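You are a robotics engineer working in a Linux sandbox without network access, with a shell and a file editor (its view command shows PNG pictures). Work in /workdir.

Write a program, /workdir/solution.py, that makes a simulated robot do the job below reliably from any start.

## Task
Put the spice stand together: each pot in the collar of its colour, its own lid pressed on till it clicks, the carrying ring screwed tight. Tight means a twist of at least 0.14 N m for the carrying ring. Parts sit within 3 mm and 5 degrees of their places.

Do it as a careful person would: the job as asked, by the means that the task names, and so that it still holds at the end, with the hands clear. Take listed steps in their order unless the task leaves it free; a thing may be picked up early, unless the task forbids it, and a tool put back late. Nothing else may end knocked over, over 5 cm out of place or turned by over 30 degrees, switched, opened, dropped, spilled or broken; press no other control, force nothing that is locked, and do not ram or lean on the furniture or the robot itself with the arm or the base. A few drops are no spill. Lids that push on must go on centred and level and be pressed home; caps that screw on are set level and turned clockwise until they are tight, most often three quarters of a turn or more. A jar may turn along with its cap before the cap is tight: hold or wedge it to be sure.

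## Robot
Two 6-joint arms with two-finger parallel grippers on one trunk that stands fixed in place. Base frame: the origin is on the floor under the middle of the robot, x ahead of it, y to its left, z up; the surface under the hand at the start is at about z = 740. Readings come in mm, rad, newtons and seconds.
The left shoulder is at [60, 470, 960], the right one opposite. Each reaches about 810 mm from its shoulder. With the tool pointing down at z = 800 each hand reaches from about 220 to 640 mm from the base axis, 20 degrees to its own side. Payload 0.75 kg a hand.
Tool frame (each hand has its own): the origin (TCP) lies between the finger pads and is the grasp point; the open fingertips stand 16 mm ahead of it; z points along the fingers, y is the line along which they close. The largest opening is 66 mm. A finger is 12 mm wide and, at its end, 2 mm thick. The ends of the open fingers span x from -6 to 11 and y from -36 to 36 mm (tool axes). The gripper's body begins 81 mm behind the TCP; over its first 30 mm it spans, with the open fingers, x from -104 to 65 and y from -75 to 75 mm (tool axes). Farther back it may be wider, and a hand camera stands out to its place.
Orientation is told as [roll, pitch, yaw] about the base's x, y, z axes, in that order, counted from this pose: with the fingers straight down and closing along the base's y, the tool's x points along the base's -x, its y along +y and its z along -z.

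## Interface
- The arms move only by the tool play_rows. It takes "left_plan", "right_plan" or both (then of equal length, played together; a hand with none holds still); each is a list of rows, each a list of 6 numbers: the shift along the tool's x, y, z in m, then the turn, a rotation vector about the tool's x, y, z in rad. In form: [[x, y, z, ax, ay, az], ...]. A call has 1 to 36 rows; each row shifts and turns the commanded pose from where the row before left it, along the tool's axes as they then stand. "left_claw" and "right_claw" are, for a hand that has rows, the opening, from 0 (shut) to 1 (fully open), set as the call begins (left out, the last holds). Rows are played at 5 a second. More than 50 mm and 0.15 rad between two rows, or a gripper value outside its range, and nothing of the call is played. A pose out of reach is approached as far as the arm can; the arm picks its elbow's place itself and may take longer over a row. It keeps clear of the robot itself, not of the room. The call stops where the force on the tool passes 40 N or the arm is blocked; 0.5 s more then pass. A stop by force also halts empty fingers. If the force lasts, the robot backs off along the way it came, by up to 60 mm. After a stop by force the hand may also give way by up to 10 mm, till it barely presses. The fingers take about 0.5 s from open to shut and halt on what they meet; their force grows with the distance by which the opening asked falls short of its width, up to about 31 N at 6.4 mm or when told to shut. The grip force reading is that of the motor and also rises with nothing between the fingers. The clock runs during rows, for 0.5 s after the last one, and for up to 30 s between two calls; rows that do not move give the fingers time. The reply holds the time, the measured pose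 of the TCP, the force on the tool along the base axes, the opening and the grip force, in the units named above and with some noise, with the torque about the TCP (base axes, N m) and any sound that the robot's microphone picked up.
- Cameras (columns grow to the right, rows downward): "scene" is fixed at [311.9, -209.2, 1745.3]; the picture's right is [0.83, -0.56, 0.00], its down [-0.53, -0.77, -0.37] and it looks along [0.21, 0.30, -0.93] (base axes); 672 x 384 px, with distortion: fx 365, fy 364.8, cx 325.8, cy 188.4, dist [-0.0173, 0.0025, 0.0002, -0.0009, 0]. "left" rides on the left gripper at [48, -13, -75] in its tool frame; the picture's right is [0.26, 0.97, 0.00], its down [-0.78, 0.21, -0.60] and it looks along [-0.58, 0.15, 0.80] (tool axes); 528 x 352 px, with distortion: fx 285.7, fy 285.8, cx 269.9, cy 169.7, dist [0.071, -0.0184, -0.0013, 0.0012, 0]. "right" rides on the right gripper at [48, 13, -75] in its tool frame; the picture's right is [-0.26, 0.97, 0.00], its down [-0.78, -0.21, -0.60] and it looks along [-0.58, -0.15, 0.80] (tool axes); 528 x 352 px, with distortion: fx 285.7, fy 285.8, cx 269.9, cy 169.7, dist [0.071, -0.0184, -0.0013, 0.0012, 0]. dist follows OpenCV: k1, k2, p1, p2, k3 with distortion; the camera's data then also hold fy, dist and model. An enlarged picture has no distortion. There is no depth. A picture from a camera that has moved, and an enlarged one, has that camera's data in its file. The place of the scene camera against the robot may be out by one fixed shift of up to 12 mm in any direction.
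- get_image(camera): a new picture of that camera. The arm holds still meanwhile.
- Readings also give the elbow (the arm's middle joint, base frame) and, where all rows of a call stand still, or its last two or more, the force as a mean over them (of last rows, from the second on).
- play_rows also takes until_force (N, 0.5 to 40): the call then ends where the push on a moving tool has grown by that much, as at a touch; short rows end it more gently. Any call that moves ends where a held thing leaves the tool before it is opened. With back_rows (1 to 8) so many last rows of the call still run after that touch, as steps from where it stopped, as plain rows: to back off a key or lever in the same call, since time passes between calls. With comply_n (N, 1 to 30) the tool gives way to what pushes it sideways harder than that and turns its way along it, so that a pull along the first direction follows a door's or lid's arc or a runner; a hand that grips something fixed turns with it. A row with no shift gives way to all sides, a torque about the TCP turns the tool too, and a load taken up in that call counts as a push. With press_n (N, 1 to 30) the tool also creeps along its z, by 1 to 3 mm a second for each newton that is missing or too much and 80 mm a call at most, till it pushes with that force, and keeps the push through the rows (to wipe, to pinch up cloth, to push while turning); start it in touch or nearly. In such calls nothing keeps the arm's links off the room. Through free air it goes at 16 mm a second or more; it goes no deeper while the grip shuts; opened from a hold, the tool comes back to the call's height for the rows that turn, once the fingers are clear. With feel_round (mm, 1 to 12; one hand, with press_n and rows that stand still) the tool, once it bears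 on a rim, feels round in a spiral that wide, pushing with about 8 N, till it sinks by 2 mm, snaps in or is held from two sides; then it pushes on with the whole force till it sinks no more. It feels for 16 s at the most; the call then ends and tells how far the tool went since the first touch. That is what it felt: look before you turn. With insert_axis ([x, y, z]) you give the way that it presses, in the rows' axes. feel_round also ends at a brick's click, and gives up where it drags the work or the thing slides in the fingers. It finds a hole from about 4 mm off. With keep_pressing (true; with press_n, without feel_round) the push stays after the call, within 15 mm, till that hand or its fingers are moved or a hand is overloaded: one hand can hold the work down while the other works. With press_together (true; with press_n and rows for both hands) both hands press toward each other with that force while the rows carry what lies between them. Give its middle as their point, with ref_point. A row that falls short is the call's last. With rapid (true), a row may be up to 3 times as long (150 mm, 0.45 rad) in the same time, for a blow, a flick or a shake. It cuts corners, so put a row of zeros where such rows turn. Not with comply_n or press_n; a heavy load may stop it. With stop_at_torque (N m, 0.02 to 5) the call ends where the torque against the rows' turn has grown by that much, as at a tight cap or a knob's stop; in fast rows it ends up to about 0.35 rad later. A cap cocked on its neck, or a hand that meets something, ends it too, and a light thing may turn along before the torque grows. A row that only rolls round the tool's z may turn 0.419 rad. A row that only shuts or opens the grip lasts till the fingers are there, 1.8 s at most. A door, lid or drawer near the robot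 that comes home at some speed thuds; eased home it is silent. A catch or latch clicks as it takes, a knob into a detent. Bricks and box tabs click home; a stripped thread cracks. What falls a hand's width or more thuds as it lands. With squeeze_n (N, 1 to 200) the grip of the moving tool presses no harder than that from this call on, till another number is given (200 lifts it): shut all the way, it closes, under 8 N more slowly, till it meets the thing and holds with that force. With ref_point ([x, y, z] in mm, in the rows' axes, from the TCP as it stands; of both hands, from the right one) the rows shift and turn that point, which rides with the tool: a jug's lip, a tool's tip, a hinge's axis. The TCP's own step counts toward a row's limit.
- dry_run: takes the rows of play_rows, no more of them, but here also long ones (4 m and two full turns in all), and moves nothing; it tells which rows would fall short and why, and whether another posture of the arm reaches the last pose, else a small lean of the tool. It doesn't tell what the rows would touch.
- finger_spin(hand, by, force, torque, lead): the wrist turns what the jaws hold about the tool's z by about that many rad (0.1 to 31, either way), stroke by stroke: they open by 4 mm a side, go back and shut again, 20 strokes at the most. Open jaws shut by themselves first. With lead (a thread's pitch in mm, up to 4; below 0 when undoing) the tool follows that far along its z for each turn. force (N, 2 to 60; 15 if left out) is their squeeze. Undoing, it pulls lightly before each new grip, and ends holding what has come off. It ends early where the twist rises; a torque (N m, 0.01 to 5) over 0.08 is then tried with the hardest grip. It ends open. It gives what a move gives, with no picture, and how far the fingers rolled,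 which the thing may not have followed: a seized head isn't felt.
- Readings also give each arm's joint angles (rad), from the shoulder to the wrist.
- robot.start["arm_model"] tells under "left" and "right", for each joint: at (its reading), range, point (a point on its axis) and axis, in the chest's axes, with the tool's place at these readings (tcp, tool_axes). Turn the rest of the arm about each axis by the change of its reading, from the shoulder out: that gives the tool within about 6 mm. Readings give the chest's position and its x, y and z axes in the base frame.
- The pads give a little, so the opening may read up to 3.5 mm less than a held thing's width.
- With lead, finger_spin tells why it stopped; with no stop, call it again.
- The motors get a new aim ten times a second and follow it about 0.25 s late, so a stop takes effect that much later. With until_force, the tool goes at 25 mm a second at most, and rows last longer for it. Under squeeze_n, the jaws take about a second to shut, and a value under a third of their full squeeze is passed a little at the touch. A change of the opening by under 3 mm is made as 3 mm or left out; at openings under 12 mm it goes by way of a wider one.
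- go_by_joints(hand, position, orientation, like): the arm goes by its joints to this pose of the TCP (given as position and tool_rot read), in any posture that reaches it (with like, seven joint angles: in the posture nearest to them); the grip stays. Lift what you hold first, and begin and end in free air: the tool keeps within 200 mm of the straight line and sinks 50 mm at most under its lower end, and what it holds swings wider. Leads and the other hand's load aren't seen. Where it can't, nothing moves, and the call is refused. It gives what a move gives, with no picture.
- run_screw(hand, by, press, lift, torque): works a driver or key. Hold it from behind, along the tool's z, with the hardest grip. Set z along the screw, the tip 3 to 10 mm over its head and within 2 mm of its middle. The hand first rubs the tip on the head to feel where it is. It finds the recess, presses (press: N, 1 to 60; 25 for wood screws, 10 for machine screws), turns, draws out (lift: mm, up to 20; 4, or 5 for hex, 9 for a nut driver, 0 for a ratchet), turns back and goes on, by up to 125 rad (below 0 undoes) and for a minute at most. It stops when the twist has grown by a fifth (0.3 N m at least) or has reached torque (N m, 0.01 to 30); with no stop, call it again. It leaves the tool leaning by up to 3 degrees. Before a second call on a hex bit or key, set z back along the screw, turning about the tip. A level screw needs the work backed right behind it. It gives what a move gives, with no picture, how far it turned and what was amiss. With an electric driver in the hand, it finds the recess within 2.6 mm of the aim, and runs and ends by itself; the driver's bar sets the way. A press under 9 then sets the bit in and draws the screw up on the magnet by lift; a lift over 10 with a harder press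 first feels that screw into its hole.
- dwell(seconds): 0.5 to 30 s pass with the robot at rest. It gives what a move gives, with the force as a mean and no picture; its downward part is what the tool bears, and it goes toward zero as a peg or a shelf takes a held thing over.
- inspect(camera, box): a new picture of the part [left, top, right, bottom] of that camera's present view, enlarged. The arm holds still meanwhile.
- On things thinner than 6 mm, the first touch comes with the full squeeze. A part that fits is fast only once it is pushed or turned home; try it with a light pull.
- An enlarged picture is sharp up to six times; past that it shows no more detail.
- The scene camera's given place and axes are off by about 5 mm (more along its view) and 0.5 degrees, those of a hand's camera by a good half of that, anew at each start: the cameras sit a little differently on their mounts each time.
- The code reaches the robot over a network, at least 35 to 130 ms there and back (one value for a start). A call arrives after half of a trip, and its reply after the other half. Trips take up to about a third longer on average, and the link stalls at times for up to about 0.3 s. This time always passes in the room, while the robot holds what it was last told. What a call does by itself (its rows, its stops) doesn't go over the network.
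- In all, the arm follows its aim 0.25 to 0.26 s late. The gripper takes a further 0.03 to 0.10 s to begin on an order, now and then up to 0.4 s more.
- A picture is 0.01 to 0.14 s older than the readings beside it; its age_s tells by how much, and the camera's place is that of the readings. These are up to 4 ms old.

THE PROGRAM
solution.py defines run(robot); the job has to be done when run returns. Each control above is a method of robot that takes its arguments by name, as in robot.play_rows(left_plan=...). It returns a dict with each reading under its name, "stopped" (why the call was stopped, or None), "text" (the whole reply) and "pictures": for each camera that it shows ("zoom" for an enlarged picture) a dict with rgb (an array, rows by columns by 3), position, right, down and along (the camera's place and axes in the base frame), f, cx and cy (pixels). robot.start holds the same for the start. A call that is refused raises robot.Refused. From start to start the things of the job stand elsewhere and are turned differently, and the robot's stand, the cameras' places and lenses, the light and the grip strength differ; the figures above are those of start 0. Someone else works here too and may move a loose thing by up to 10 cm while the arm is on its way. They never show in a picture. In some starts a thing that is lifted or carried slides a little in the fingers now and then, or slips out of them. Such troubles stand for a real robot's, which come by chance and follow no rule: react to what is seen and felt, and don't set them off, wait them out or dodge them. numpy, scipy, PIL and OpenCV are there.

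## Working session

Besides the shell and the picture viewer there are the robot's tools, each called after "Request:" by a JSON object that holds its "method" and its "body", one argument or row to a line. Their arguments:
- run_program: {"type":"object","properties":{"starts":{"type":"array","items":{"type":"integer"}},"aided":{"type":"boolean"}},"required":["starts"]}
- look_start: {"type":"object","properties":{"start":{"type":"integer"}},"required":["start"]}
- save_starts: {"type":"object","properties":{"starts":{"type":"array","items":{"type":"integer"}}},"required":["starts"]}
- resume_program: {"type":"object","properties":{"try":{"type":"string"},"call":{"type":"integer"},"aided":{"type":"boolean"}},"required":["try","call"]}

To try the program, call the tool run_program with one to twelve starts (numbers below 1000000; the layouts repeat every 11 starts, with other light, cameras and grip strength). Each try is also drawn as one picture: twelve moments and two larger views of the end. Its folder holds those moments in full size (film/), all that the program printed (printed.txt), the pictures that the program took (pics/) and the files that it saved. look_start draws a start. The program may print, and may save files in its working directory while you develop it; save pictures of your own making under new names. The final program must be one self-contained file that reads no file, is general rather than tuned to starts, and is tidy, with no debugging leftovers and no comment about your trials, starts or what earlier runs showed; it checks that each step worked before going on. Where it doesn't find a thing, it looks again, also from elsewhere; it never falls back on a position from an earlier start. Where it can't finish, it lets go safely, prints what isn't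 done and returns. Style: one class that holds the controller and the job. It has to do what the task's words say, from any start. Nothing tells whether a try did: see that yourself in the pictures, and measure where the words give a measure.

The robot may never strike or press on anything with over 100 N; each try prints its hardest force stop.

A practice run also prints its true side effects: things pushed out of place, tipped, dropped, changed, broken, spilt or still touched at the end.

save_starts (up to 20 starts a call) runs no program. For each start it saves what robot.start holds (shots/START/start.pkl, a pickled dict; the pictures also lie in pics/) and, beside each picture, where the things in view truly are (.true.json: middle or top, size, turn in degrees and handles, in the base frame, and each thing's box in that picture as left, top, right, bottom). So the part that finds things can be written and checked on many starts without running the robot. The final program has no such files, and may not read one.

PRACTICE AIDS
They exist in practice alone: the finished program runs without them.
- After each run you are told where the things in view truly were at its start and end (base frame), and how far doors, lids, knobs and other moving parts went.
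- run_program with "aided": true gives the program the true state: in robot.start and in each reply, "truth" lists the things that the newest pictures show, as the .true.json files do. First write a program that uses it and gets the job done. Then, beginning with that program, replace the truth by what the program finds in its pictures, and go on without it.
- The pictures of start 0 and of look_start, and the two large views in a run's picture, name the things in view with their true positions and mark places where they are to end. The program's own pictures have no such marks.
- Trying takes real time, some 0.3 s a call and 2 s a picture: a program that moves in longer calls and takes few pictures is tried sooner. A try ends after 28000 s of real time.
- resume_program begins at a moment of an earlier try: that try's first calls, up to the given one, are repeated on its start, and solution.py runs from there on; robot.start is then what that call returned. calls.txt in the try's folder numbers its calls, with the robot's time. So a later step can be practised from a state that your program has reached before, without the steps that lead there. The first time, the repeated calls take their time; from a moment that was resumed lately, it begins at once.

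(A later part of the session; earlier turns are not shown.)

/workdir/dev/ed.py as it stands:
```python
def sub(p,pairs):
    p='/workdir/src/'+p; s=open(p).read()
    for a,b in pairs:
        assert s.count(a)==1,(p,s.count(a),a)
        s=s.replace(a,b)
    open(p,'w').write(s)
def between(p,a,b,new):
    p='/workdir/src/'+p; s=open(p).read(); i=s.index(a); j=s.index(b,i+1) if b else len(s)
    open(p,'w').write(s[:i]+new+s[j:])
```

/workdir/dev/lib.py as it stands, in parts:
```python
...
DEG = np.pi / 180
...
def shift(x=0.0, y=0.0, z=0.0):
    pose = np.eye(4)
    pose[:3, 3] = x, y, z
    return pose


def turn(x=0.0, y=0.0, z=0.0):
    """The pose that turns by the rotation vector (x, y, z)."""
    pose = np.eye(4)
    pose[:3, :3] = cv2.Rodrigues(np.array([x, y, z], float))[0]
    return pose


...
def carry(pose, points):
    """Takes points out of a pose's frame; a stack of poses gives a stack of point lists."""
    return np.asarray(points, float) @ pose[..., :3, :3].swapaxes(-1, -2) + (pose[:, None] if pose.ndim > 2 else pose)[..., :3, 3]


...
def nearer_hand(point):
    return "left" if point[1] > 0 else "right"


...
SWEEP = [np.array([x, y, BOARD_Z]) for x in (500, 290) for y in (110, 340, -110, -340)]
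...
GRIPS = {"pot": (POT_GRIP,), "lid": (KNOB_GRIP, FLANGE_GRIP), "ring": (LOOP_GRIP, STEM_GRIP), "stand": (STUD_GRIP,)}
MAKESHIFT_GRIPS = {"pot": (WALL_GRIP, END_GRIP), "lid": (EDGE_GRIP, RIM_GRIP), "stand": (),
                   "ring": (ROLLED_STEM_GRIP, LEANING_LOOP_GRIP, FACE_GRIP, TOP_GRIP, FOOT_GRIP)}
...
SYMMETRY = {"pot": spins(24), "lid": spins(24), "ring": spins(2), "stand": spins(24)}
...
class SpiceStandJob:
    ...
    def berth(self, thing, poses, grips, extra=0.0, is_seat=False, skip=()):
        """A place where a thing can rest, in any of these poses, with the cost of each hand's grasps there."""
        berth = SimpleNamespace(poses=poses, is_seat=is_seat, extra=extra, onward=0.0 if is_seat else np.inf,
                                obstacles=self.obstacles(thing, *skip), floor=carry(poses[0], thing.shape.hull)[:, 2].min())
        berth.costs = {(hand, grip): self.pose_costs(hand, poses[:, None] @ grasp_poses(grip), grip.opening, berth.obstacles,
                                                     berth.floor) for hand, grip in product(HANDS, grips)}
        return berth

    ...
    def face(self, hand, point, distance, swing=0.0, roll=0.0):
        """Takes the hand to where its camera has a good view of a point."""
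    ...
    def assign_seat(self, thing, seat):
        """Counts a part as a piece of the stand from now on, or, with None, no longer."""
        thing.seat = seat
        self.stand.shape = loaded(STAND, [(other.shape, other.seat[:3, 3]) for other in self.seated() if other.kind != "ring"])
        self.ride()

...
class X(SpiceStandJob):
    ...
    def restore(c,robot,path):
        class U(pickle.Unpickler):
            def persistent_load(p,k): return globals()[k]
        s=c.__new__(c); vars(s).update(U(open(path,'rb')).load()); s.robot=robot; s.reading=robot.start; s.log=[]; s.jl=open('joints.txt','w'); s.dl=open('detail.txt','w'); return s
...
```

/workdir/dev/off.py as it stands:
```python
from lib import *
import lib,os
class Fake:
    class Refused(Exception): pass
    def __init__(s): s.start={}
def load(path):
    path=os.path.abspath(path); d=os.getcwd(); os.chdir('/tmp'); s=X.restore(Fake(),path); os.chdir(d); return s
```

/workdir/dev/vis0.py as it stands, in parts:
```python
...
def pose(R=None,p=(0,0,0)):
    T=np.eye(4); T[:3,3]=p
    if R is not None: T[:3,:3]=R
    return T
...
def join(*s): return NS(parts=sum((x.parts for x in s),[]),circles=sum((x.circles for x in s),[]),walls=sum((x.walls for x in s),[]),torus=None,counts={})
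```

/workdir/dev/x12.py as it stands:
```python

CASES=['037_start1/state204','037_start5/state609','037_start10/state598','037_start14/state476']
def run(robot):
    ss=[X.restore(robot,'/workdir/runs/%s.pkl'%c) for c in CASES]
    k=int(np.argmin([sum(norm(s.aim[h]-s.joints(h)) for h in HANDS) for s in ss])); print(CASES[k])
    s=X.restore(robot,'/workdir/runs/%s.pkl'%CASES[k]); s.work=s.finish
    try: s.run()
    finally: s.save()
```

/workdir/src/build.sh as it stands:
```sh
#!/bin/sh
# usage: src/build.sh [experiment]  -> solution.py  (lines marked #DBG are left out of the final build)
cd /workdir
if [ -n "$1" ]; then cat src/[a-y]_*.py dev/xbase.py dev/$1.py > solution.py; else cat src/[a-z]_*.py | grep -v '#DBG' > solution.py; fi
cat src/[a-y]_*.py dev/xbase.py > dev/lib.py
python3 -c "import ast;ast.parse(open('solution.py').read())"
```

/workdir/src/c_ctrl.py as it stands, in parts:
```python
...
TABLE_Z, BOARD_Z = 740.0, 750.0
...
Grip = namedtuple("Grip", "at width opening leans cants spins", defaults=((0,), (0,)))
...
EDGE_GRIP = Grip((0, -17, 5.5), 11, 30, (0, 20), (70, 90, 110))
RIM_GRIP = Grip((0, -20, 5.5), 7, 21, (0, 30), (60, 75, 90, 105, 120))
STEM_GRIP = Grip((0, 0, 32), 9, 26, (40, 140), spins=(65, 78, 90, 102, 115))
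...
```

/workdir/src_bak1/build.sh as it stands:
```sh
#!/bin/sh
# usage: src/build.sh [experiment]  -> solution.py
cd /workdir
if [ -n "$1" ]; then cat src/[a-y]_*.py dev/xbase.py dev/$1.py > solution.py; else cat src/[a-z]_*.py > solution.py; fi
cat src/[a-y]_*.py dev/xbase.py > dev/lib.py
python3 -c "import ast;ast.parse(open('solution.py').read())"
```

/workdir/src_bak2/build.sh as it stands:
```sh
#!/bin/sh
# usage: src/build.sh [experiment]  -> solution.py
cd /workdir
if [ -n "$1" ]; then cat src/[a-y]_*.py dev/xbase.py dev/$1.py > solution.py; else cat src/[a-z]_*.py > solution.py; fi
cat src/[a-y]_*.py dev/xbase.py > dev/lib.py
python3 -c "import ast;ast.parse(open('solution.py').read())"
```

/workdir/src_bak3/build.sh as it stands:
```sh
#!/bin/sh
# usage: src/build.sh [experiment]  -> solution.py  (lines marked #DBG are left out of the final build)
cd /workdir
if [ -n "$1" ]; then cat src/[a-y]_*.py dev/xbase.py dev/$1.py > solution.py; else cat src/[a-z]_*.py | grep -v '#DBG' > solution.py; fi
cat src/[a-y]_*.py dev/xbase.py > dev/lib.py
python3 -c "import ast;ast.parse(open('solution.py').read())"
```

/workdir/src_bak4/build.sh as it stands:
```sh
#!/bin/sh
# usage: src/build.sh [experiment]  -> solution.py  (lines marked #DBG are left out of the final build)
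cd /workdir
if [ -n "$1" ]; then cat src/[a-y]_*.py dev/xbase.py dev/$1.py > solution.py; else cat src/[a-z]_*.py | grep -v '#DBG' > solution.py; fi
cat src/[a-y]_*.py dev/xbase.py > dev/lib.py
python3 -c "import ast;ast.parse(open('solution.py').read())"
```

```bash
cd /workdir/dev && cat > t26.py <<'E'
import sys,importlib,os
L=importlib.import_module(sys.argv[1]); globals().update(vars(L))
class Fake:
    class Refused(Exception): pass
    start={}
os.chdir('/tmp')
s=X.restore(Fake(),'/workdir/runs/046_start202/state454.pkl')
for t in s.parts:
    if t.seat is not None: s.assign_seat(t,None)
    t.found=False
def quick(s,th):
    src=s.berth(th,th.pose@SYMMETRY[th.kind],GRIPS[th.kind]+MAKESHIFT_GRIPS[th.kind])
    return min(c.min() for c in src.costs.values())
moves=[]
s.travel=lambda h,t: True
for k,tilt in ((0,0),(4,0),(8,95.4)):
    th=s.parts[k]
    for y in (460,500,530,560,590):
        line=''
        for x in (330,420,520,620,690):
            ok=n=0
            for yaw in range(0,360,45) if tilt else (0,):
                A=turn(z=yaw*DEG)@turn(x=tilt*DEG); c=carry(A,th.shape.hull); m=carry(A,th.shape.middle); th.pose=shift(x-m[0],y-m[1],750-c[:,2].min())@A; th.found=True
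                ok+=np.isfinite(quick(s,th)); n+=1
            looks=''.join('+' if s.face('left',carry(th.pose,th.pivot),190,w*DEG,w*DEG) else '-' for w in (0,30,-30))
            line+='  %d:%d/%d%s'%(x,ok,n,looks)
        print(th.kind,y,line)
    th.found=False
print([s.face(nearer_hand(p),p,330) for p in SWEEP])
E
python3 t26.py lib > /tmp/a.txt & python3 t26.py lib_old > /tmp/b.txt; wait; paste /tmp/a.txt /tmp/b.txt
```

```text
pot 460   330:1/1+++  420:1/1+++  520:1/1+++  620:1/1+++  690:1/1+++	pot 460   330:1/1+++  420:1/1+++  520:1/1+++  620:1/1+++  690:1/1+++
pot 500   330:1/1+++  420:1/1+++  520:1/1+++  620:1/1+++  690:1/1+++	pot 500   330:1/1+++  420:1/1+++  520:1/1+++  620:1/1+++  690:1/1+++
pot 530   330:1/1+++  420:1/1+++  520:1/1+++  620:1/1+++  690:1/1++-	pot 530   330:1/1+++  420:1/1+++  520:1/1+++  620:1/1+++  690:1/1+++
pot 560   330:1/1-+-  420:1/1-+-  520:1/1++-  620:1/1++-  690:1/1++-	pot 560   330:1/1+++  420:1/1+++  520:1/1+++  620:1/1+++  690:1/1+++
pot 590   330:1/1---  420:1/1-+-  520:1/1-+-  620:1/1-+-  690:1/1-+-	pot 590   330:1/1+++  420:1/1+++  520:1/1+++  620:1/1+++  690:1/1+++
lid 460   330:1/1+++  420:1/1+++  520:1/1+++  620:1/1+++  690:1/1+++	lid 460   330:1/1+++  420:1/1+++  520:1/1+++  620:1/1+++  690:1/1+++
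lid 500   330:1/1+++  420:1/1+++  520:1/1+++  620:1/1+++  690:1/1+++	lid 500   330:1/1+++  420:1/1+++  520:1/1+++  620:1/1+++  690:1/1+++
lid 530   330:1/1+++  420:1/1+++  520:1/1+++  620:1/1+++  690:1/1+++	lid 530   330:1/1+++  420:1/1+++  520:1/1+++  620:1/1+++  690:1/1+++
lid 560   330:1/1-+-  420:1/1-+-  520:1/1++-  620:1/1++-  690:1/1++-	lid 560   330:1/1+++  420:1/1+++  520:1/1+++  620:1/1+++  690:1/1+++
lid 590   330:1/1-+-  420:1/1-+-  520:1/1-+-  620:1/1-+-  690:1/1-+-	lid 590   330:1/1+++  420:1/1+++  520:1/1+++  620:1/1+++  690:1/1+++
ring 460   330:8/8+++  420:8/8+++  520:8/8+++  620:8/8+++  690:8/8+++	ring 460   330:8/8+++  420:8/8+++  520:8/8+++  620:8/8+++  690:8/8+++
ring 500   330:8/8+++  420:8/8+++  520:8/8+++  620:8/8+++  690:8/8+++	ring 500   330:8/8+++  420:8/8+++  520:8/8+++  620:8/8+++  690:8/8+++
ring 530   330:8/8+++  420:8/8+++  520:8/8+++  620:8/8+++  690:8/8+++	ring 530   330:8/8+++  420:8/8+++  520:8/8+++  620:8/8+++  690:8/8+++
ring 560   330:8/8-+-  420:8/8-+-  520:8/8++-  620:8/8++-  690:8/8++-	ring 560   330:8/8+++  420:8/8+++  520:8/8+++  620:8/8+++  690:8/8+++
ring 590   330:8/8-+-  420:8/8-+-  520:8/8-+-  620:8/8-+-  690:7/8-+-	ring 590   330:8/8+++  420:8/8+++  520:8/8+++  620:8/8+++  690:8/8+++
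[True, True, True, True, True, np.False_, True, np.False_]	[True, True, True, True, True, np.False_, True, np.False_]
```

```bash
cd /workdir && ls runs/050_start224/state* runs/050_start229/state* | tr '\n' ' '; cat dev/ev.sh; echo; grep -nE "DROP|ADV|NO GRIP|checkpoint|SURVEY" runs/050_start224/detail.txt | head -60 | cut -c1-150
```

```text
runs/050_start224/state1003.pkl runs/050_start224/state102.pkl runs/050_start224/state1114.pkl runs/050_start224/state1193.pkl runs/050_start224/state122.pkl runs/050_start224/state1290.pkl runs/050_start224/state1311.pkl runs/050_start224/state141.pkl runs/050_start224/state1435.pkl runs/050_start224/state1510.pkl runs/050_start224/state167.pkl runs/050_start224/state219.pkl runs/050_start224/state239.pkl runs/050_start224/state25.pkl runs/050_start224/state272.pkl runs/050_start224/state319.pkl runs/050_start224/state350.pkl runs/050_start224/state374.pkl runs/050_start224/state417.pkl runs/050_start224/state462.pkl runs/050_start224/state490.pkl runs/050_start224/state512.pkl runs/050_start224/state564.pkl runs/050_start224/state586.pkl runs/050_start224/state615.pkl runs/050_start224/state713.pkl runs/050_start224/state730.pkl runs/050_start224/state81.pkl runs/050_start224/state845.pkl runs/050_start224/state858.pkl runs/050_start224/state935.pkl runs/050_start229/state105.pkl runs/050_start229/state1066.pkl runs/050_start229/state1146.pkl runs/050_start229/state1217.pkl runs/050_start229/state122.pkl runs/050_start229/state1290.pkl runs/050_start229/state1387.pkl runs/050_start229/state1408.pkl runs/050_start229/state150.pkl runs/050_start229/state1564.pkl runs/050_start229/state174.pkl runs/050_start229/state205.pkl runs/050_start229/state238.pkl runs/050_start229/state25.pkl runs/050_start229/state264.pkl runs/050_start229/state295.pkl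 runs/050_start229/state318.pkl runs/050_start229/state355.pkl runs/050_start229/state376.pkl runs/050_start229/state459.pkl runs/050_start229/state546.pkl runs/050_start229/state667.pkl runs/050_start229/state758.pkl runs/050_start229/state858.pkl runs/050_start229/state893.pkl runs/050_start229/state897.pkl runs/050_start229/state993.pkl #!/bin/sh
# short event list of a run
grep -h "^ADV\|^DROP\|^SURVEY\|^NO GRIP\|^RUMM\|^AUDIT\|!!\|^gripped" /workdir/runs/$1/detail.txt | grep -v "\['stops so far\|heard: snap\|torque grew" | sed 's/ miss .*call/ call/; s/the commanded pose is now.*//; s/play_rows//' | cut -c1-150

12:checkpoint 25
35:SURVEY #57 rounds 1 visited 9 lost: []
52:ADV red lid ok  #57 128
53:checkpoint 81
58:checkpoint 102
63:checkpoint 122
68:checkpoint 141
75:DROP blue pot #163 rel [-33.8 -34.9  36. ] tilt 31
76:ADV blue pot FAILED  #141 256
77:checkpoint 167
83:SURVEY #183 rounds 2 visited ['p+'] lost: []
107:ADV blue pot ok seated #183 340
108:checkpoint 219
113:DROP white pot #235 rel [19.1 90.  27. ] tilt 0
114:ADV white pot FAILED  #219 363
115:checkpoint 239
121:SURVEY #254 rounds 2 visited ['p+'] lost: []
135:ADV white pot FAILED  #254 404
141:checkpoint 272
147:SURVEY #287 rounds 2 visited ['p+'] lost: []
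171:ADV white pot ok seated #287 472
172:checkpoint 319
187:ADV green pot ok seated #319 512
188:checkpoint 350
193:DROP red pot #370 rel [78.3 80.6 28. ] tilt 33
194:ADV red pot FAILED  #350 544
195:checkpoint 374
201:SURVEY #389 rounds 2 visited ['p+'] lost: []
213:ADV red pot FAILED  #389 598
225:checkpoint 417
231:SURVEY #432 rounds 2 visited ['p+'] lost: []
252:ADV red pot ok seated #432 668
253:checkpoint 462
270:ADV blue lid ok seated #462 702
271:checkpoint 490
276:DROP white lid #508 rel [-287.6   61.     3. ] tilt 133
277:ADV white lid FAILED  #490 734
278:checkpoint 512
283:SURVEY #528 rounds 1 visited ['l+'] lost: []
307:ADV red lid ok seated #528 805
308:checkpoint 564
313:DROP green lid #582 rel [ 54.2 -95.8  15. ] tilt 3
314:ADV green lid FAILED  #564 836
315:checkpoint 586
321:SURVEY #602 rounds 1 visited ['l+'] lost: []
326:NO GRIP white lid 602
327:ADV white lid FAILED  #602 862
342:checkpoint 615
365:SURVEY #685 rounds 19 visited ['l+'] lost: []
377:ADV green lid FAILED  #685 1104
392:checkpoint 713
397:SURVEY #729 rounds 1 visited ['l+'] lost: []
402:NO GRIP white lid 729
403:ADV white lid FAILED  #729 1139
404:checkpoint 730
434:SURVEY #810 rounds 21 visited ['l-', 'l-', 'l+'] lost: []
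457:ADV green lid ok seated #810 1404
458:checkpoint 845
461:NO GRIP white lid 857
462:ADV white lid FAILED  #845 1431
```

```bash
cd /workdir && grep -nE "DROP|ADV|NO GRIP|checkpoint|SURVEY" runs/050_start229/detail.txt | head -50 | cut -c1-150
```

```text
12:checkpoint 25
43:SURVEY #89 rounds 9 visited 9 lost: []
58:checkpoint 105
63:checkpoint 122
77:ADV white pot ok seated #122 257
78:checkpoint 150
85:ADV red pot ok  #150 301
86:checkpoint 174
100:ADV red pot ok seated #174 342
101:checkpoint 205
115:ADV green pot ok seated #205 391
116:checkpoint 238
120:DROP blue pot #253 rel [  95.2 -417.9   15.1] tilt 17
124:ADV blue pot ok  #238 433
125:checkpoint 264
139:ADV blue pot ok seated #264 475
140:checkpoint 295
147:ADV green lid ok  #295 511
148:checkpoint 318
167:ADV green lid ok seated #318 562
168:checkpoint 355
173:DROP blue lid #372 rel [ 61.  -11.6  34.1] tilt 65
174:ADV blue lid FAILED  #355 591
175:checkpoint 376
197:SURVEY #448 rounds 19 visited ['l+'] lost: []
203:NO GRIP blue lid 448
204:ADV blue lid FAILED  #448 786
219:checkpoint 459
254:SURVEY #545 rounds 22 visited ['r+', 'l-', 'l-', 'l-', 'l+'] lost: []
260:NO GRIP blue lid 545
261:ADV blue lid FAILED  #545 1030
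262:checkpoint 546
303:SURVEY #646 rounds 24 visited ['l-', 'l-', 'l-', 'l-', 'l-', 'l-'] lost: ['blue lid']
313:DROP red lid #663 rel [-33.8  43.6  56. ] tilt 0
314:ADV red lid FAILED  #646 1324
315:checkpoint 667
342:SURVEY #747 rounds 21 visited ['l+', 'l+'] lost: []
348:NO GRIP blue lid 747
349:ADV blue lid FAILED  #747 1539
364:checkpoint 758
386:SURVEY #828 rounds 19 visited ['l+'] lost: []
408:ADV red lid ok seated #828 1765
409:checkpoint 858
428:ADV white lid ok seated #858 1810
429:checkpoint 893
431:NO GRIP blue lid 896
432:ADV blue lid FAILED  #893 1818
433:checkpoint 897
470:SURVEY #989 rounds 22 visited ['l-', 'l-', 'l-', 'l-', 'l-', 'l-'] lost: ['blue lid']
476:NO GRIP blue lid 992
```

```bash
cd /workdir && sed -i "s#^CASES=.*#CASES=['050_start224/state586','050_start229/state376']#" dev/x12.py && src/build.sh x12
```

```text
(no output)
```

Request:
{"method": "resume_program", "body": {
  "try": "050_start224",
  "call": 586,
  "aided": true
}}

```text
start 224: the program ran to its end; ended at 1461 s after 380 calls; force stops 0; side effects: none; picture: runs/051_start224/film.png
truly, at the start (base frame, mm): round spice stand middle [560.0, 25.0, 766.0], turned -90.0 degrees; red spice pot middle [588.0, 205.0, 769.0], turned 55.0 degrees; green spice pot middle [690.0, 214.0, 769.0], turned -137.0 degrees; blue spice pot middle [530.0, -207.0, 769.0], turned 93.0 degrees; white spice pot middle [600.0, 297.0, 769.0], turned 139.0 degrees; red pot lid middle [430.0, 181.0, 764.0], turned 148.0 degrees; green pot lid middle [487.0, -288.0, 764.0], turned -24.0 degrees; blue pot lid middle [437.0, 281.0, 764.0], turned 49.0 degrees; white pot lid middle [439.0, -178.0, 764.0], turned 57.0 degrees; carrying ring middle [614.0, -292.0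, 759.0], turned 154.0 degrees; grey felt board middle [560.0, 25.0, 750.0], turned -90.0 degrees
truly, at the end (base frame, mm): round spice stand middle [553.0, 32.0, 766.0], turned -89.0 degrees; red spice pot middle [591.0, 72.0, 777.0], turned 89.0 degrees; green spice pot middle [593.0, -7.0, 777.0], turned -120.0 degrees; blue spice pot middle [515.0, -8.0, 777.0], turned -26.0 degrees; white spice pot middle [513.0, 71.0, 777.0], turned -33.0 degrees; red pot lid middle [591.0, 72.0, 805.0], turned 59.0 degrees; green pot lid middle [593.0, -7.0, 805.0], turned 33.0 degrees; blue pot lid middle [515.0, -8.0, 805.0], turned -55.0 degrees; white pot lid middle [513.0, 71.0, 805.0], turned -113.0 degrees; carrying ring middle [553.0, 32.0, 821.0], turned 167.0 degrees
050_start224/state586
   !! 640 play_rows 940.5 ['stopped in row 6 (right hand): the held thing left the tool; the commanded pose is now the measured one']
ADV white lid FAILED  #625 940
The spice stand is put together.
```

Request:
{"method": "resume_program", "body": {
  "try": "050_start229",
  "call": 376,
  "aided": true
}}

```text
start 229: the program ran to its end; ended at 1346 s after 409 calls; force stops 0; side effects: none; picture: runs/052_start229/film.png
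truly, at the start (base frame, mm): round spice stand middle [552.0, 100.0, 766.0], turned -6.0 degrees; red spice pot middle [611.0, -48.0, 769.0], turned -88.0 degrees; green spice pot middle [622.0, 274.0, 769.0], turned 101.0 degrees; blue spice pot middle [605.0, -286.0, 765.0], turned 93.0 degrees; white spice pot middle [568.0, 357.0, 769.0], turned -122.0 degrees; red pot lid middle [476.0, 421.0, 764.0], turned -176.0 degrees; green pot lid middle [423.0, -180.0, 764.0], turned 112.0 degrees; blue pot lid middle [443.0, 241.0, 764.0], turned 85.0 degrees; white pot lid middle [414.0, -38.0, 764.0], turned 7.0 degrees; carrying ring middle [522.0, -135.0, 759.0], turned -8.0 degrees; grey felt board middle [551.0, 110.0, 750.0], turned -88.0 degrees
truly, at the end (base frame, mm): round spice stand middle [546.0, 109.0, 766.0], turned -7.0 degrees; red spice pot middle [511.0, 153.0, 777.0], turned 72.0 degrees; green spice pot middle [590.0, 143.0, 777.0], turned -176.0 degrees; blue spice pot middle [581.0, 64.0, 777.0], turned -165.0 degrees; white spice pot middle [501.0, 75.0, 777.0], turned -129.0 degrees; red pot lid middle [511.0, 153.0, 805.0], turned 161.0 degrees; green pot lid middle [590.0, 143.0, 805.0], turned 15.0 degrees; blue pot lid middle [581.0, 64.0, 805.0], turned -94.0 degrees; white pot lid middle [501.0, 75.0, 805.0], turned 75.0 degrees; carrying ring middle [546.0, 109.0, 821.0], turned 128.0 degrees
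050_start229/state376
ADV blue lid FAILED  #451 790
The spice stand is put together.
```

```bash
cd /workdir && cp final_v1.py solution.py; sh dev/ev.sh 051_start224; echo ----; sh dev/ev.sh 052_start229; ls runs | tail -4
```

```text
SURVEY #603 rounds 1 visited ['l+'] lost: []
gripped white lid left RIM at 134 cost 52.7 tilt 20 w 10.4 call 613
ADV white lid ok  #603 905
gripped white lid right FLANGE at 134 cost 22.4 tilt 39 w 47.6 call 637
   !! 640  940.5 ['stopped in row 6 (right hand): the held thing left the tool; 
ADV white lid FAILED  #625 940
AUDIT True 655
SURVEY #671 rounds 1 visited ['l+'] lost: []
gripped green lid right KNOB at 1 cost 5.8 tilt 40 w 13.6 call 686
ADV green lid ok seated #671 1033
gripped white lid left KNOB at 0 cost 1.9 tilt 10 w 13.6 call 717
ADV white lid ok seated #708 1077
gripped ring right STEM at 95 cost 29.4 tilt 8 w 8.0 call 746
ADV ring ok  #736 1111
gripped ring left STEM at 96 cost 22.2 tilt 46 w 8.0 call 769
ADV ring ok  #758 1148
gripped ring left STEM at 96 cost 22.0 tilt 46 w 8.0 call 790
ADV ring ok  #781 1188
gripped ring left STEM at 95 cost 19.8 tilt 50 w 8.0 call 812
ADV ring ok  #803 1226
gripped ring left LOOP at 0 cost 1.4 tilt 0 w 38.0 call 833
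ADV ring ok seated #824 1416
AUDIT True 965
----
SURVEY #451 rounds 19 visited ['r+', 'l+'] lost: []
NO GRIP blue lid 463
ADV blue lid FAILED  #451 790
AUDIT True 474
SURVEY #545 rounds 19 visited ['l+'] lost: []
gripped blue lid left KNOB at 10 cost 4.9 tilt 27 w 13.7 call 554
ADV blue lid ok seated #545 1008
gripped red lid left KNOB at 0 cost 0.8 tilt 5 w 13.3 call 596
ADV red lid ok seated #582 1048
gripped white lid left KNOB at 0 cost 1.3 tilt 15 w 13.7 call 627
ADV white lid ok seated #615 1085
gripped ring right STEM at 95 cost 17.7 tilt 51 w 8.1 call 654
ADV ring ok  #645 1125
gripped ring left LOOP at 0 cost 1.4 tilt 0 w 38.1 call 676
ADV ring ok seated #666 1316
AUDIT True 784
050_start229
050_start230
051_start224
052_start229
```

View /workdir/runs/052_start229/film.png

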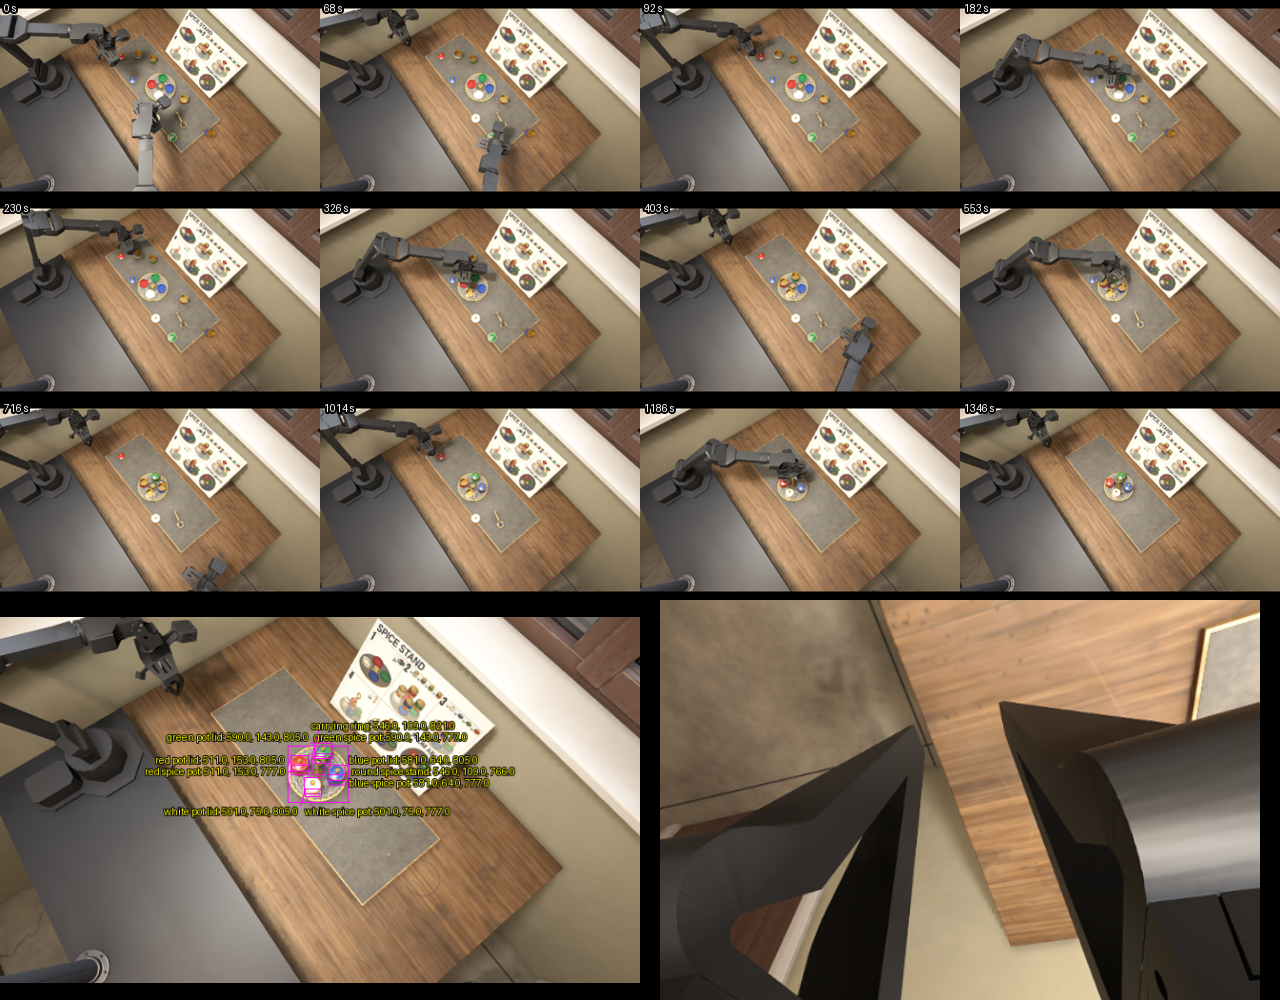

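```bash
cd /workdir && grep -n -B8 "NO GRIP" runs/052_start229/detail.txt | cut -c1-170; awk '$1>=452 && $1<=464' runs/052_start229/joints.txt | cut -c1-60,150-260; echo; sed -n '/gripped ring right/,/gripped ring left LOOP/p' runs/051_start224/detail.txt | cut -c1-170
```

```text
26-SURVEY #451 rounds 19 visited ['r+', 'l+'] lost: []
27-collars ['red', 'green', 'blue', 'white'] [[52.0, -23.0, -29.0], [-18.0, 25.0, -6.0], [-29.0, -7.0, 36.0], [2.0, 1.0, -3.0]]
28-    blue lid True [575.5 122.7 783. ] tilt 65 [[-1. -1.  1.]] [3.]
29-    red lid True [474.7 423.8 764. ] tilt 0 [[ 59. -23. -36.]] [21.4]
30-    white lid True [414.6 -37.5 764.4] tilt 0 [[ 2.  0. -2.]] [21.8]
31-    ring True [ 513.9 -121.2  757.4] tilt 95 [] []
32-   t3 #453 l <locate blue lid 0.65 e84 [0.1 0.2 0.5] tilt 65.5
33-   t4 #456 l <grip blue lid 0.67 e62 [-0.5 -0.1  0.1] tilt 65.7
34:NO GRIP blue lid 463
452 773.3 l travel<face<<genexpr><visit<visit<grip<g aim [-0[538.  148.7 871.5] F [-0.2  0.3 -4.1] M [-10. -14.   1.] w 65.9
454 777.4 l wait<grip<grip<take<advance<advance<asse aim [-0[538.5 147.7 874.3] F [ 4.5 -2.3 -3.3] M [7. 3. 1.] w 21.1
455 779.4 l travel<grip<grip<take<advance<advance<as aim [-0[542.  138.7 845.8] F [ 2.1 -1.3  2.8] M [14. 13.  3.] w 21.1
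457 781.2 l glide<settle<grip<grip<take<advance<adva aim [-0[549.7 125.8 830.3] F [0.1 0.  2.3] M [ 7. 14. -2.] w 21.1
458 782.8 l glide<settle<grip<grip<take<advance<adva aim [-0[552.1 123.5 804.2] F [-10.1   7.3   2.5] M [ 9. 15.  1.] w 21.1
459 783.8 l glide<settle<grip<grip<take<advance<adva aim [-0[554.4 121.8 805. ] F [-4.3  2.8  2.4] M [10.  9. -1.] w 21.1
460 785.6 l wait<grip<grip<take<advance<advance<asse aim [-0[555.  122.  804.1] F [-10.5   7.3   1.9] M [ -3. -14.   2.] w 0.0
461 787.2 l wait<let_go<grip<grip<take<advance<advan aim [-0[555.2 122.2 802.8] F [-5.9  5.1  1.5] M [-10. -13.  -2.] w 20.7
462 788.8 l glide<let_go<grip<grip<take<advance<adva aim [-0[553.4 123.2 835.9] F [11.8 -7.7 -2.6] M [ -8. -11.   1.] w 21.1
463 789.9 l glide<let_go<grip<grip<take<advance<adva aim [-0[543.9 138.9 854.8] F [11.7 -7.9 -1. ] M [ 7. 16. -3.] w 21.1
464 791.1 l wait<take_turn<visit<visit<audit<audit<a aim [-0[543.8 138.8 855.1] F [ 6.1 -5.  -3.1] M [ -4. -13.   2.] w 65.9

gripped ring right STEM at 95 cost 29.4 tilt 8 w 8.0 miss [ 0.3 -0.4  0.1] [ 0.1  0.1 -0. ] F [-6.2 -1.8  5.3] call 746
   t41 #748 r _held<check_hold ring 0.67 e64 [ 0.1  0.2 -0.5] tilt 95.1
   t42 #751 r _held<check_hold ring 0.65 e59 [-0.   0.1  0. ] tilt 94.5
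   t43 #757 r <locate ring 0.64 e126 [ 2.1 -0.7  0.4] tilt 95.0
ADV ring ok  #736 1111
checkpoint 758
   t44 #762 l <locate ring 0.62 e123 [-0.5 -1.6 -0.4] tilt 96.8
   t45 #765 l <grip ring 0.68 e112 [-0.1  1.3  1.4] tilt 95.3
gripped ring left STEM at 96 cost 22.2 tilt 46 w 8.0 miss [ 0.2 -1.3  0.4] [ 0.1  0.2 -0.1] F [-3.7  4.   3.7] call 769
   t46 #771 l _held<check_hold ring 0.79 e69 [ 0.1  0.3 -0. ] tilt 95.3
   t47 #774 l _held<check_hold ring 0.79 e70 [0.1 0.1 0.1] tilt 95.8
   t48 #780 l <locate ring 0.62 e89 [-0.6  0.8 -0.3] tilt 95.8
ADV ring ok  #758 1148
checkpoint 781
   t49 #784 l <locate ring 0.61 e121 [ 0.1 -1.2 -0.6] tilt 96.1
   t50 #787 l <grip ring 0.69 e117 [-0.2  1.   0.8] tilt 95.5
gripped ring left STEM at 96 cost 22.0 tilt 46 w 8.0 miss [ 1.1 -0.7  1.2] [ 0.2 -0.2  0.3] F [-6.   6.8  4.5] call 790
   t51 #792 l _held<check_hold ring 0.80 e67 [-0.2 -0.1  0.2] tilt 95.3
   t52 #796 l _held<check_hold ring 0.65 e47 [ 1.7  1.8 -2.4] tilt 98.1
   t53 #802 l <locate ring 0.75 e120 [ 0.2 -0.1 -0.1] tilt 94.9
ADV ring ok  #781 1188
checkpoint 803
   t54 #806 l <locate ring 0.66 e135 [ 1.1 -1.5 -1.5] tilt 93.8
   t55 #809 l <grip ring 0.70 e120 [-1.1  1.4  1.5] tilt 95.0
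gripped ring left STEM at 95 cost 19.8 tilt 50 w 8.0 miss [-0.1  1.6 -1. ] [ 0.2 -0.1  0. ] F [ 0.2 -3.   7.5] call 812
   t56 #814 l _held<check_hold ring 0.70 e55 [ 0.3  0.2 -0.2] tilt 95.1
   t57 #817 l _held<check_hold ring 0.83 e76 [ 0.  -0.  -0.1] tilt 0.4
   t58 #823 l <locate ring 0.74 e132 [ 0.   0.3 -0.6] tilt 0.1
ADV ring ok  #803 1226
checkpoint 824
   t59 #827 l <locate ring 0.75 e126 [ 0.3 -1.4 -0.3] tilt 0.4
   t60 #830 l <grip ring 0.74 e139 [-0.5 -0.  -0.1] tilt 0.0
gripped ring left LOOP at 0 cost 1.4 tilt 0 w 38.0 miss [-0.8 -0.7  1.2] [ 0.   0.2 -0.3] F [ 1.  -1.7  8.7] call 833
```

```bash
cd /workdir && for d in runs/038_* runs/044_* runs/050_*; do echo -n "$(basename $d): "; grep -c "^gripped ring" $d/detail.txt | tr '\n' ' '; grep -c "^DROP ring" $d/detail.txt; done | paste - - - 
```

```text
038_start110: 3 0	038_start111: 3 0	038_start112: 2 0
038_start113: 3 0	038_start114: 3 0	038_start115: 2 0
038_start116: 3 0	038_start117: 2 0	038_start118: 3 0
038_start119: 2 0	038_start120: 2 0	044_start115: 5 1
044_start130: 6 1	044_start131: 3 1	044_start132: 7 1
044_start133: 2 0	044_start134: 4 1	044_start135: 8 1
044_start136: 5 1	044_start138: 6 1	044_start139: 2 0
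044_start140: 3 1	050_start220: 4 0	050_start221: 2 0
050_start222: 5 1	050_start223: 3 1	050_start224: 4 1
050_start225: 5 1	050_start226: 4 1	050_start227: 2 0
050_start228: 4 1	050_start229: 3 1	050_start230: 2 0
```

```bash
cd /workdir/dev && cat > /tmp/t27.py <<'E'
import sys; sys.path.insert(0,'/workdir/dev')
from off import *
s=load('/workdir/runs/046_start202/state25.pkl'); s.travel=lambda h,t: True
for x in (290,310,330,350,370):
    print(x,[bool(s.face(nearer_hand(p),p,330)) for p in [np.array([x,y,750.]) for y in (110,300,340,-110,-300,-340)]])
E
python3 /tmp/t27.py; grep -n "SWEEP" ../src/*.py
```

```text
290 [True, False, False, True, False, False]
310 [True, False, False, True, False, False]
330 [True, True, False, True, True, False]
350 [True, True, True, True, True, True]
370 [True, True, True, True, True, True]
../src/c_ctrl.py:15:SWEEP = [np.array([x, y, BOARD_Z]) for x in (500, 290) for y in (110, 340, -110, -340)]
../src/f_job.py:9:        for point in [*places, *SWEEP]:
```

```bash
cd /workdir/dev && python3 - <<'E'
from ed import *
sub('c_ctrl.py',[("SWEEP = [np.array([x, y, BOARD_Z]) for x in (500, 290) for y in (110, 340, -110, -340)]",
"SWEEP = [np.array([x, y, BOARD_Z]) for x, y in ((500, 110), (500, 340), (500, -110), (500, -340),\n                                                (290, 110), (360, 340), (290, -110), (360, -340))]"),
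("RIM_GRIP = Grip((0, -20, 5.5), 7, 21,","RIM_GRIP = Grip((0, -20, 5.5), 8.5, 21,")])
E
cd .. && sed -i 's/^SEED=3/SEED=4/' dev/x11.py && src/build.sh x11 && grep -n "^SEED\|^RIM_GRIP" solution.py && cp -r src src_bak5
```

```text
598:RIM_GRIP = Grip((0, -20, 5.5), 8.5, 21, (0, 30), (60, 75, 90, 105, 120))
1923:SEED=4; PROB=dict(pot=.18,lid=.22,ring=.45)
```

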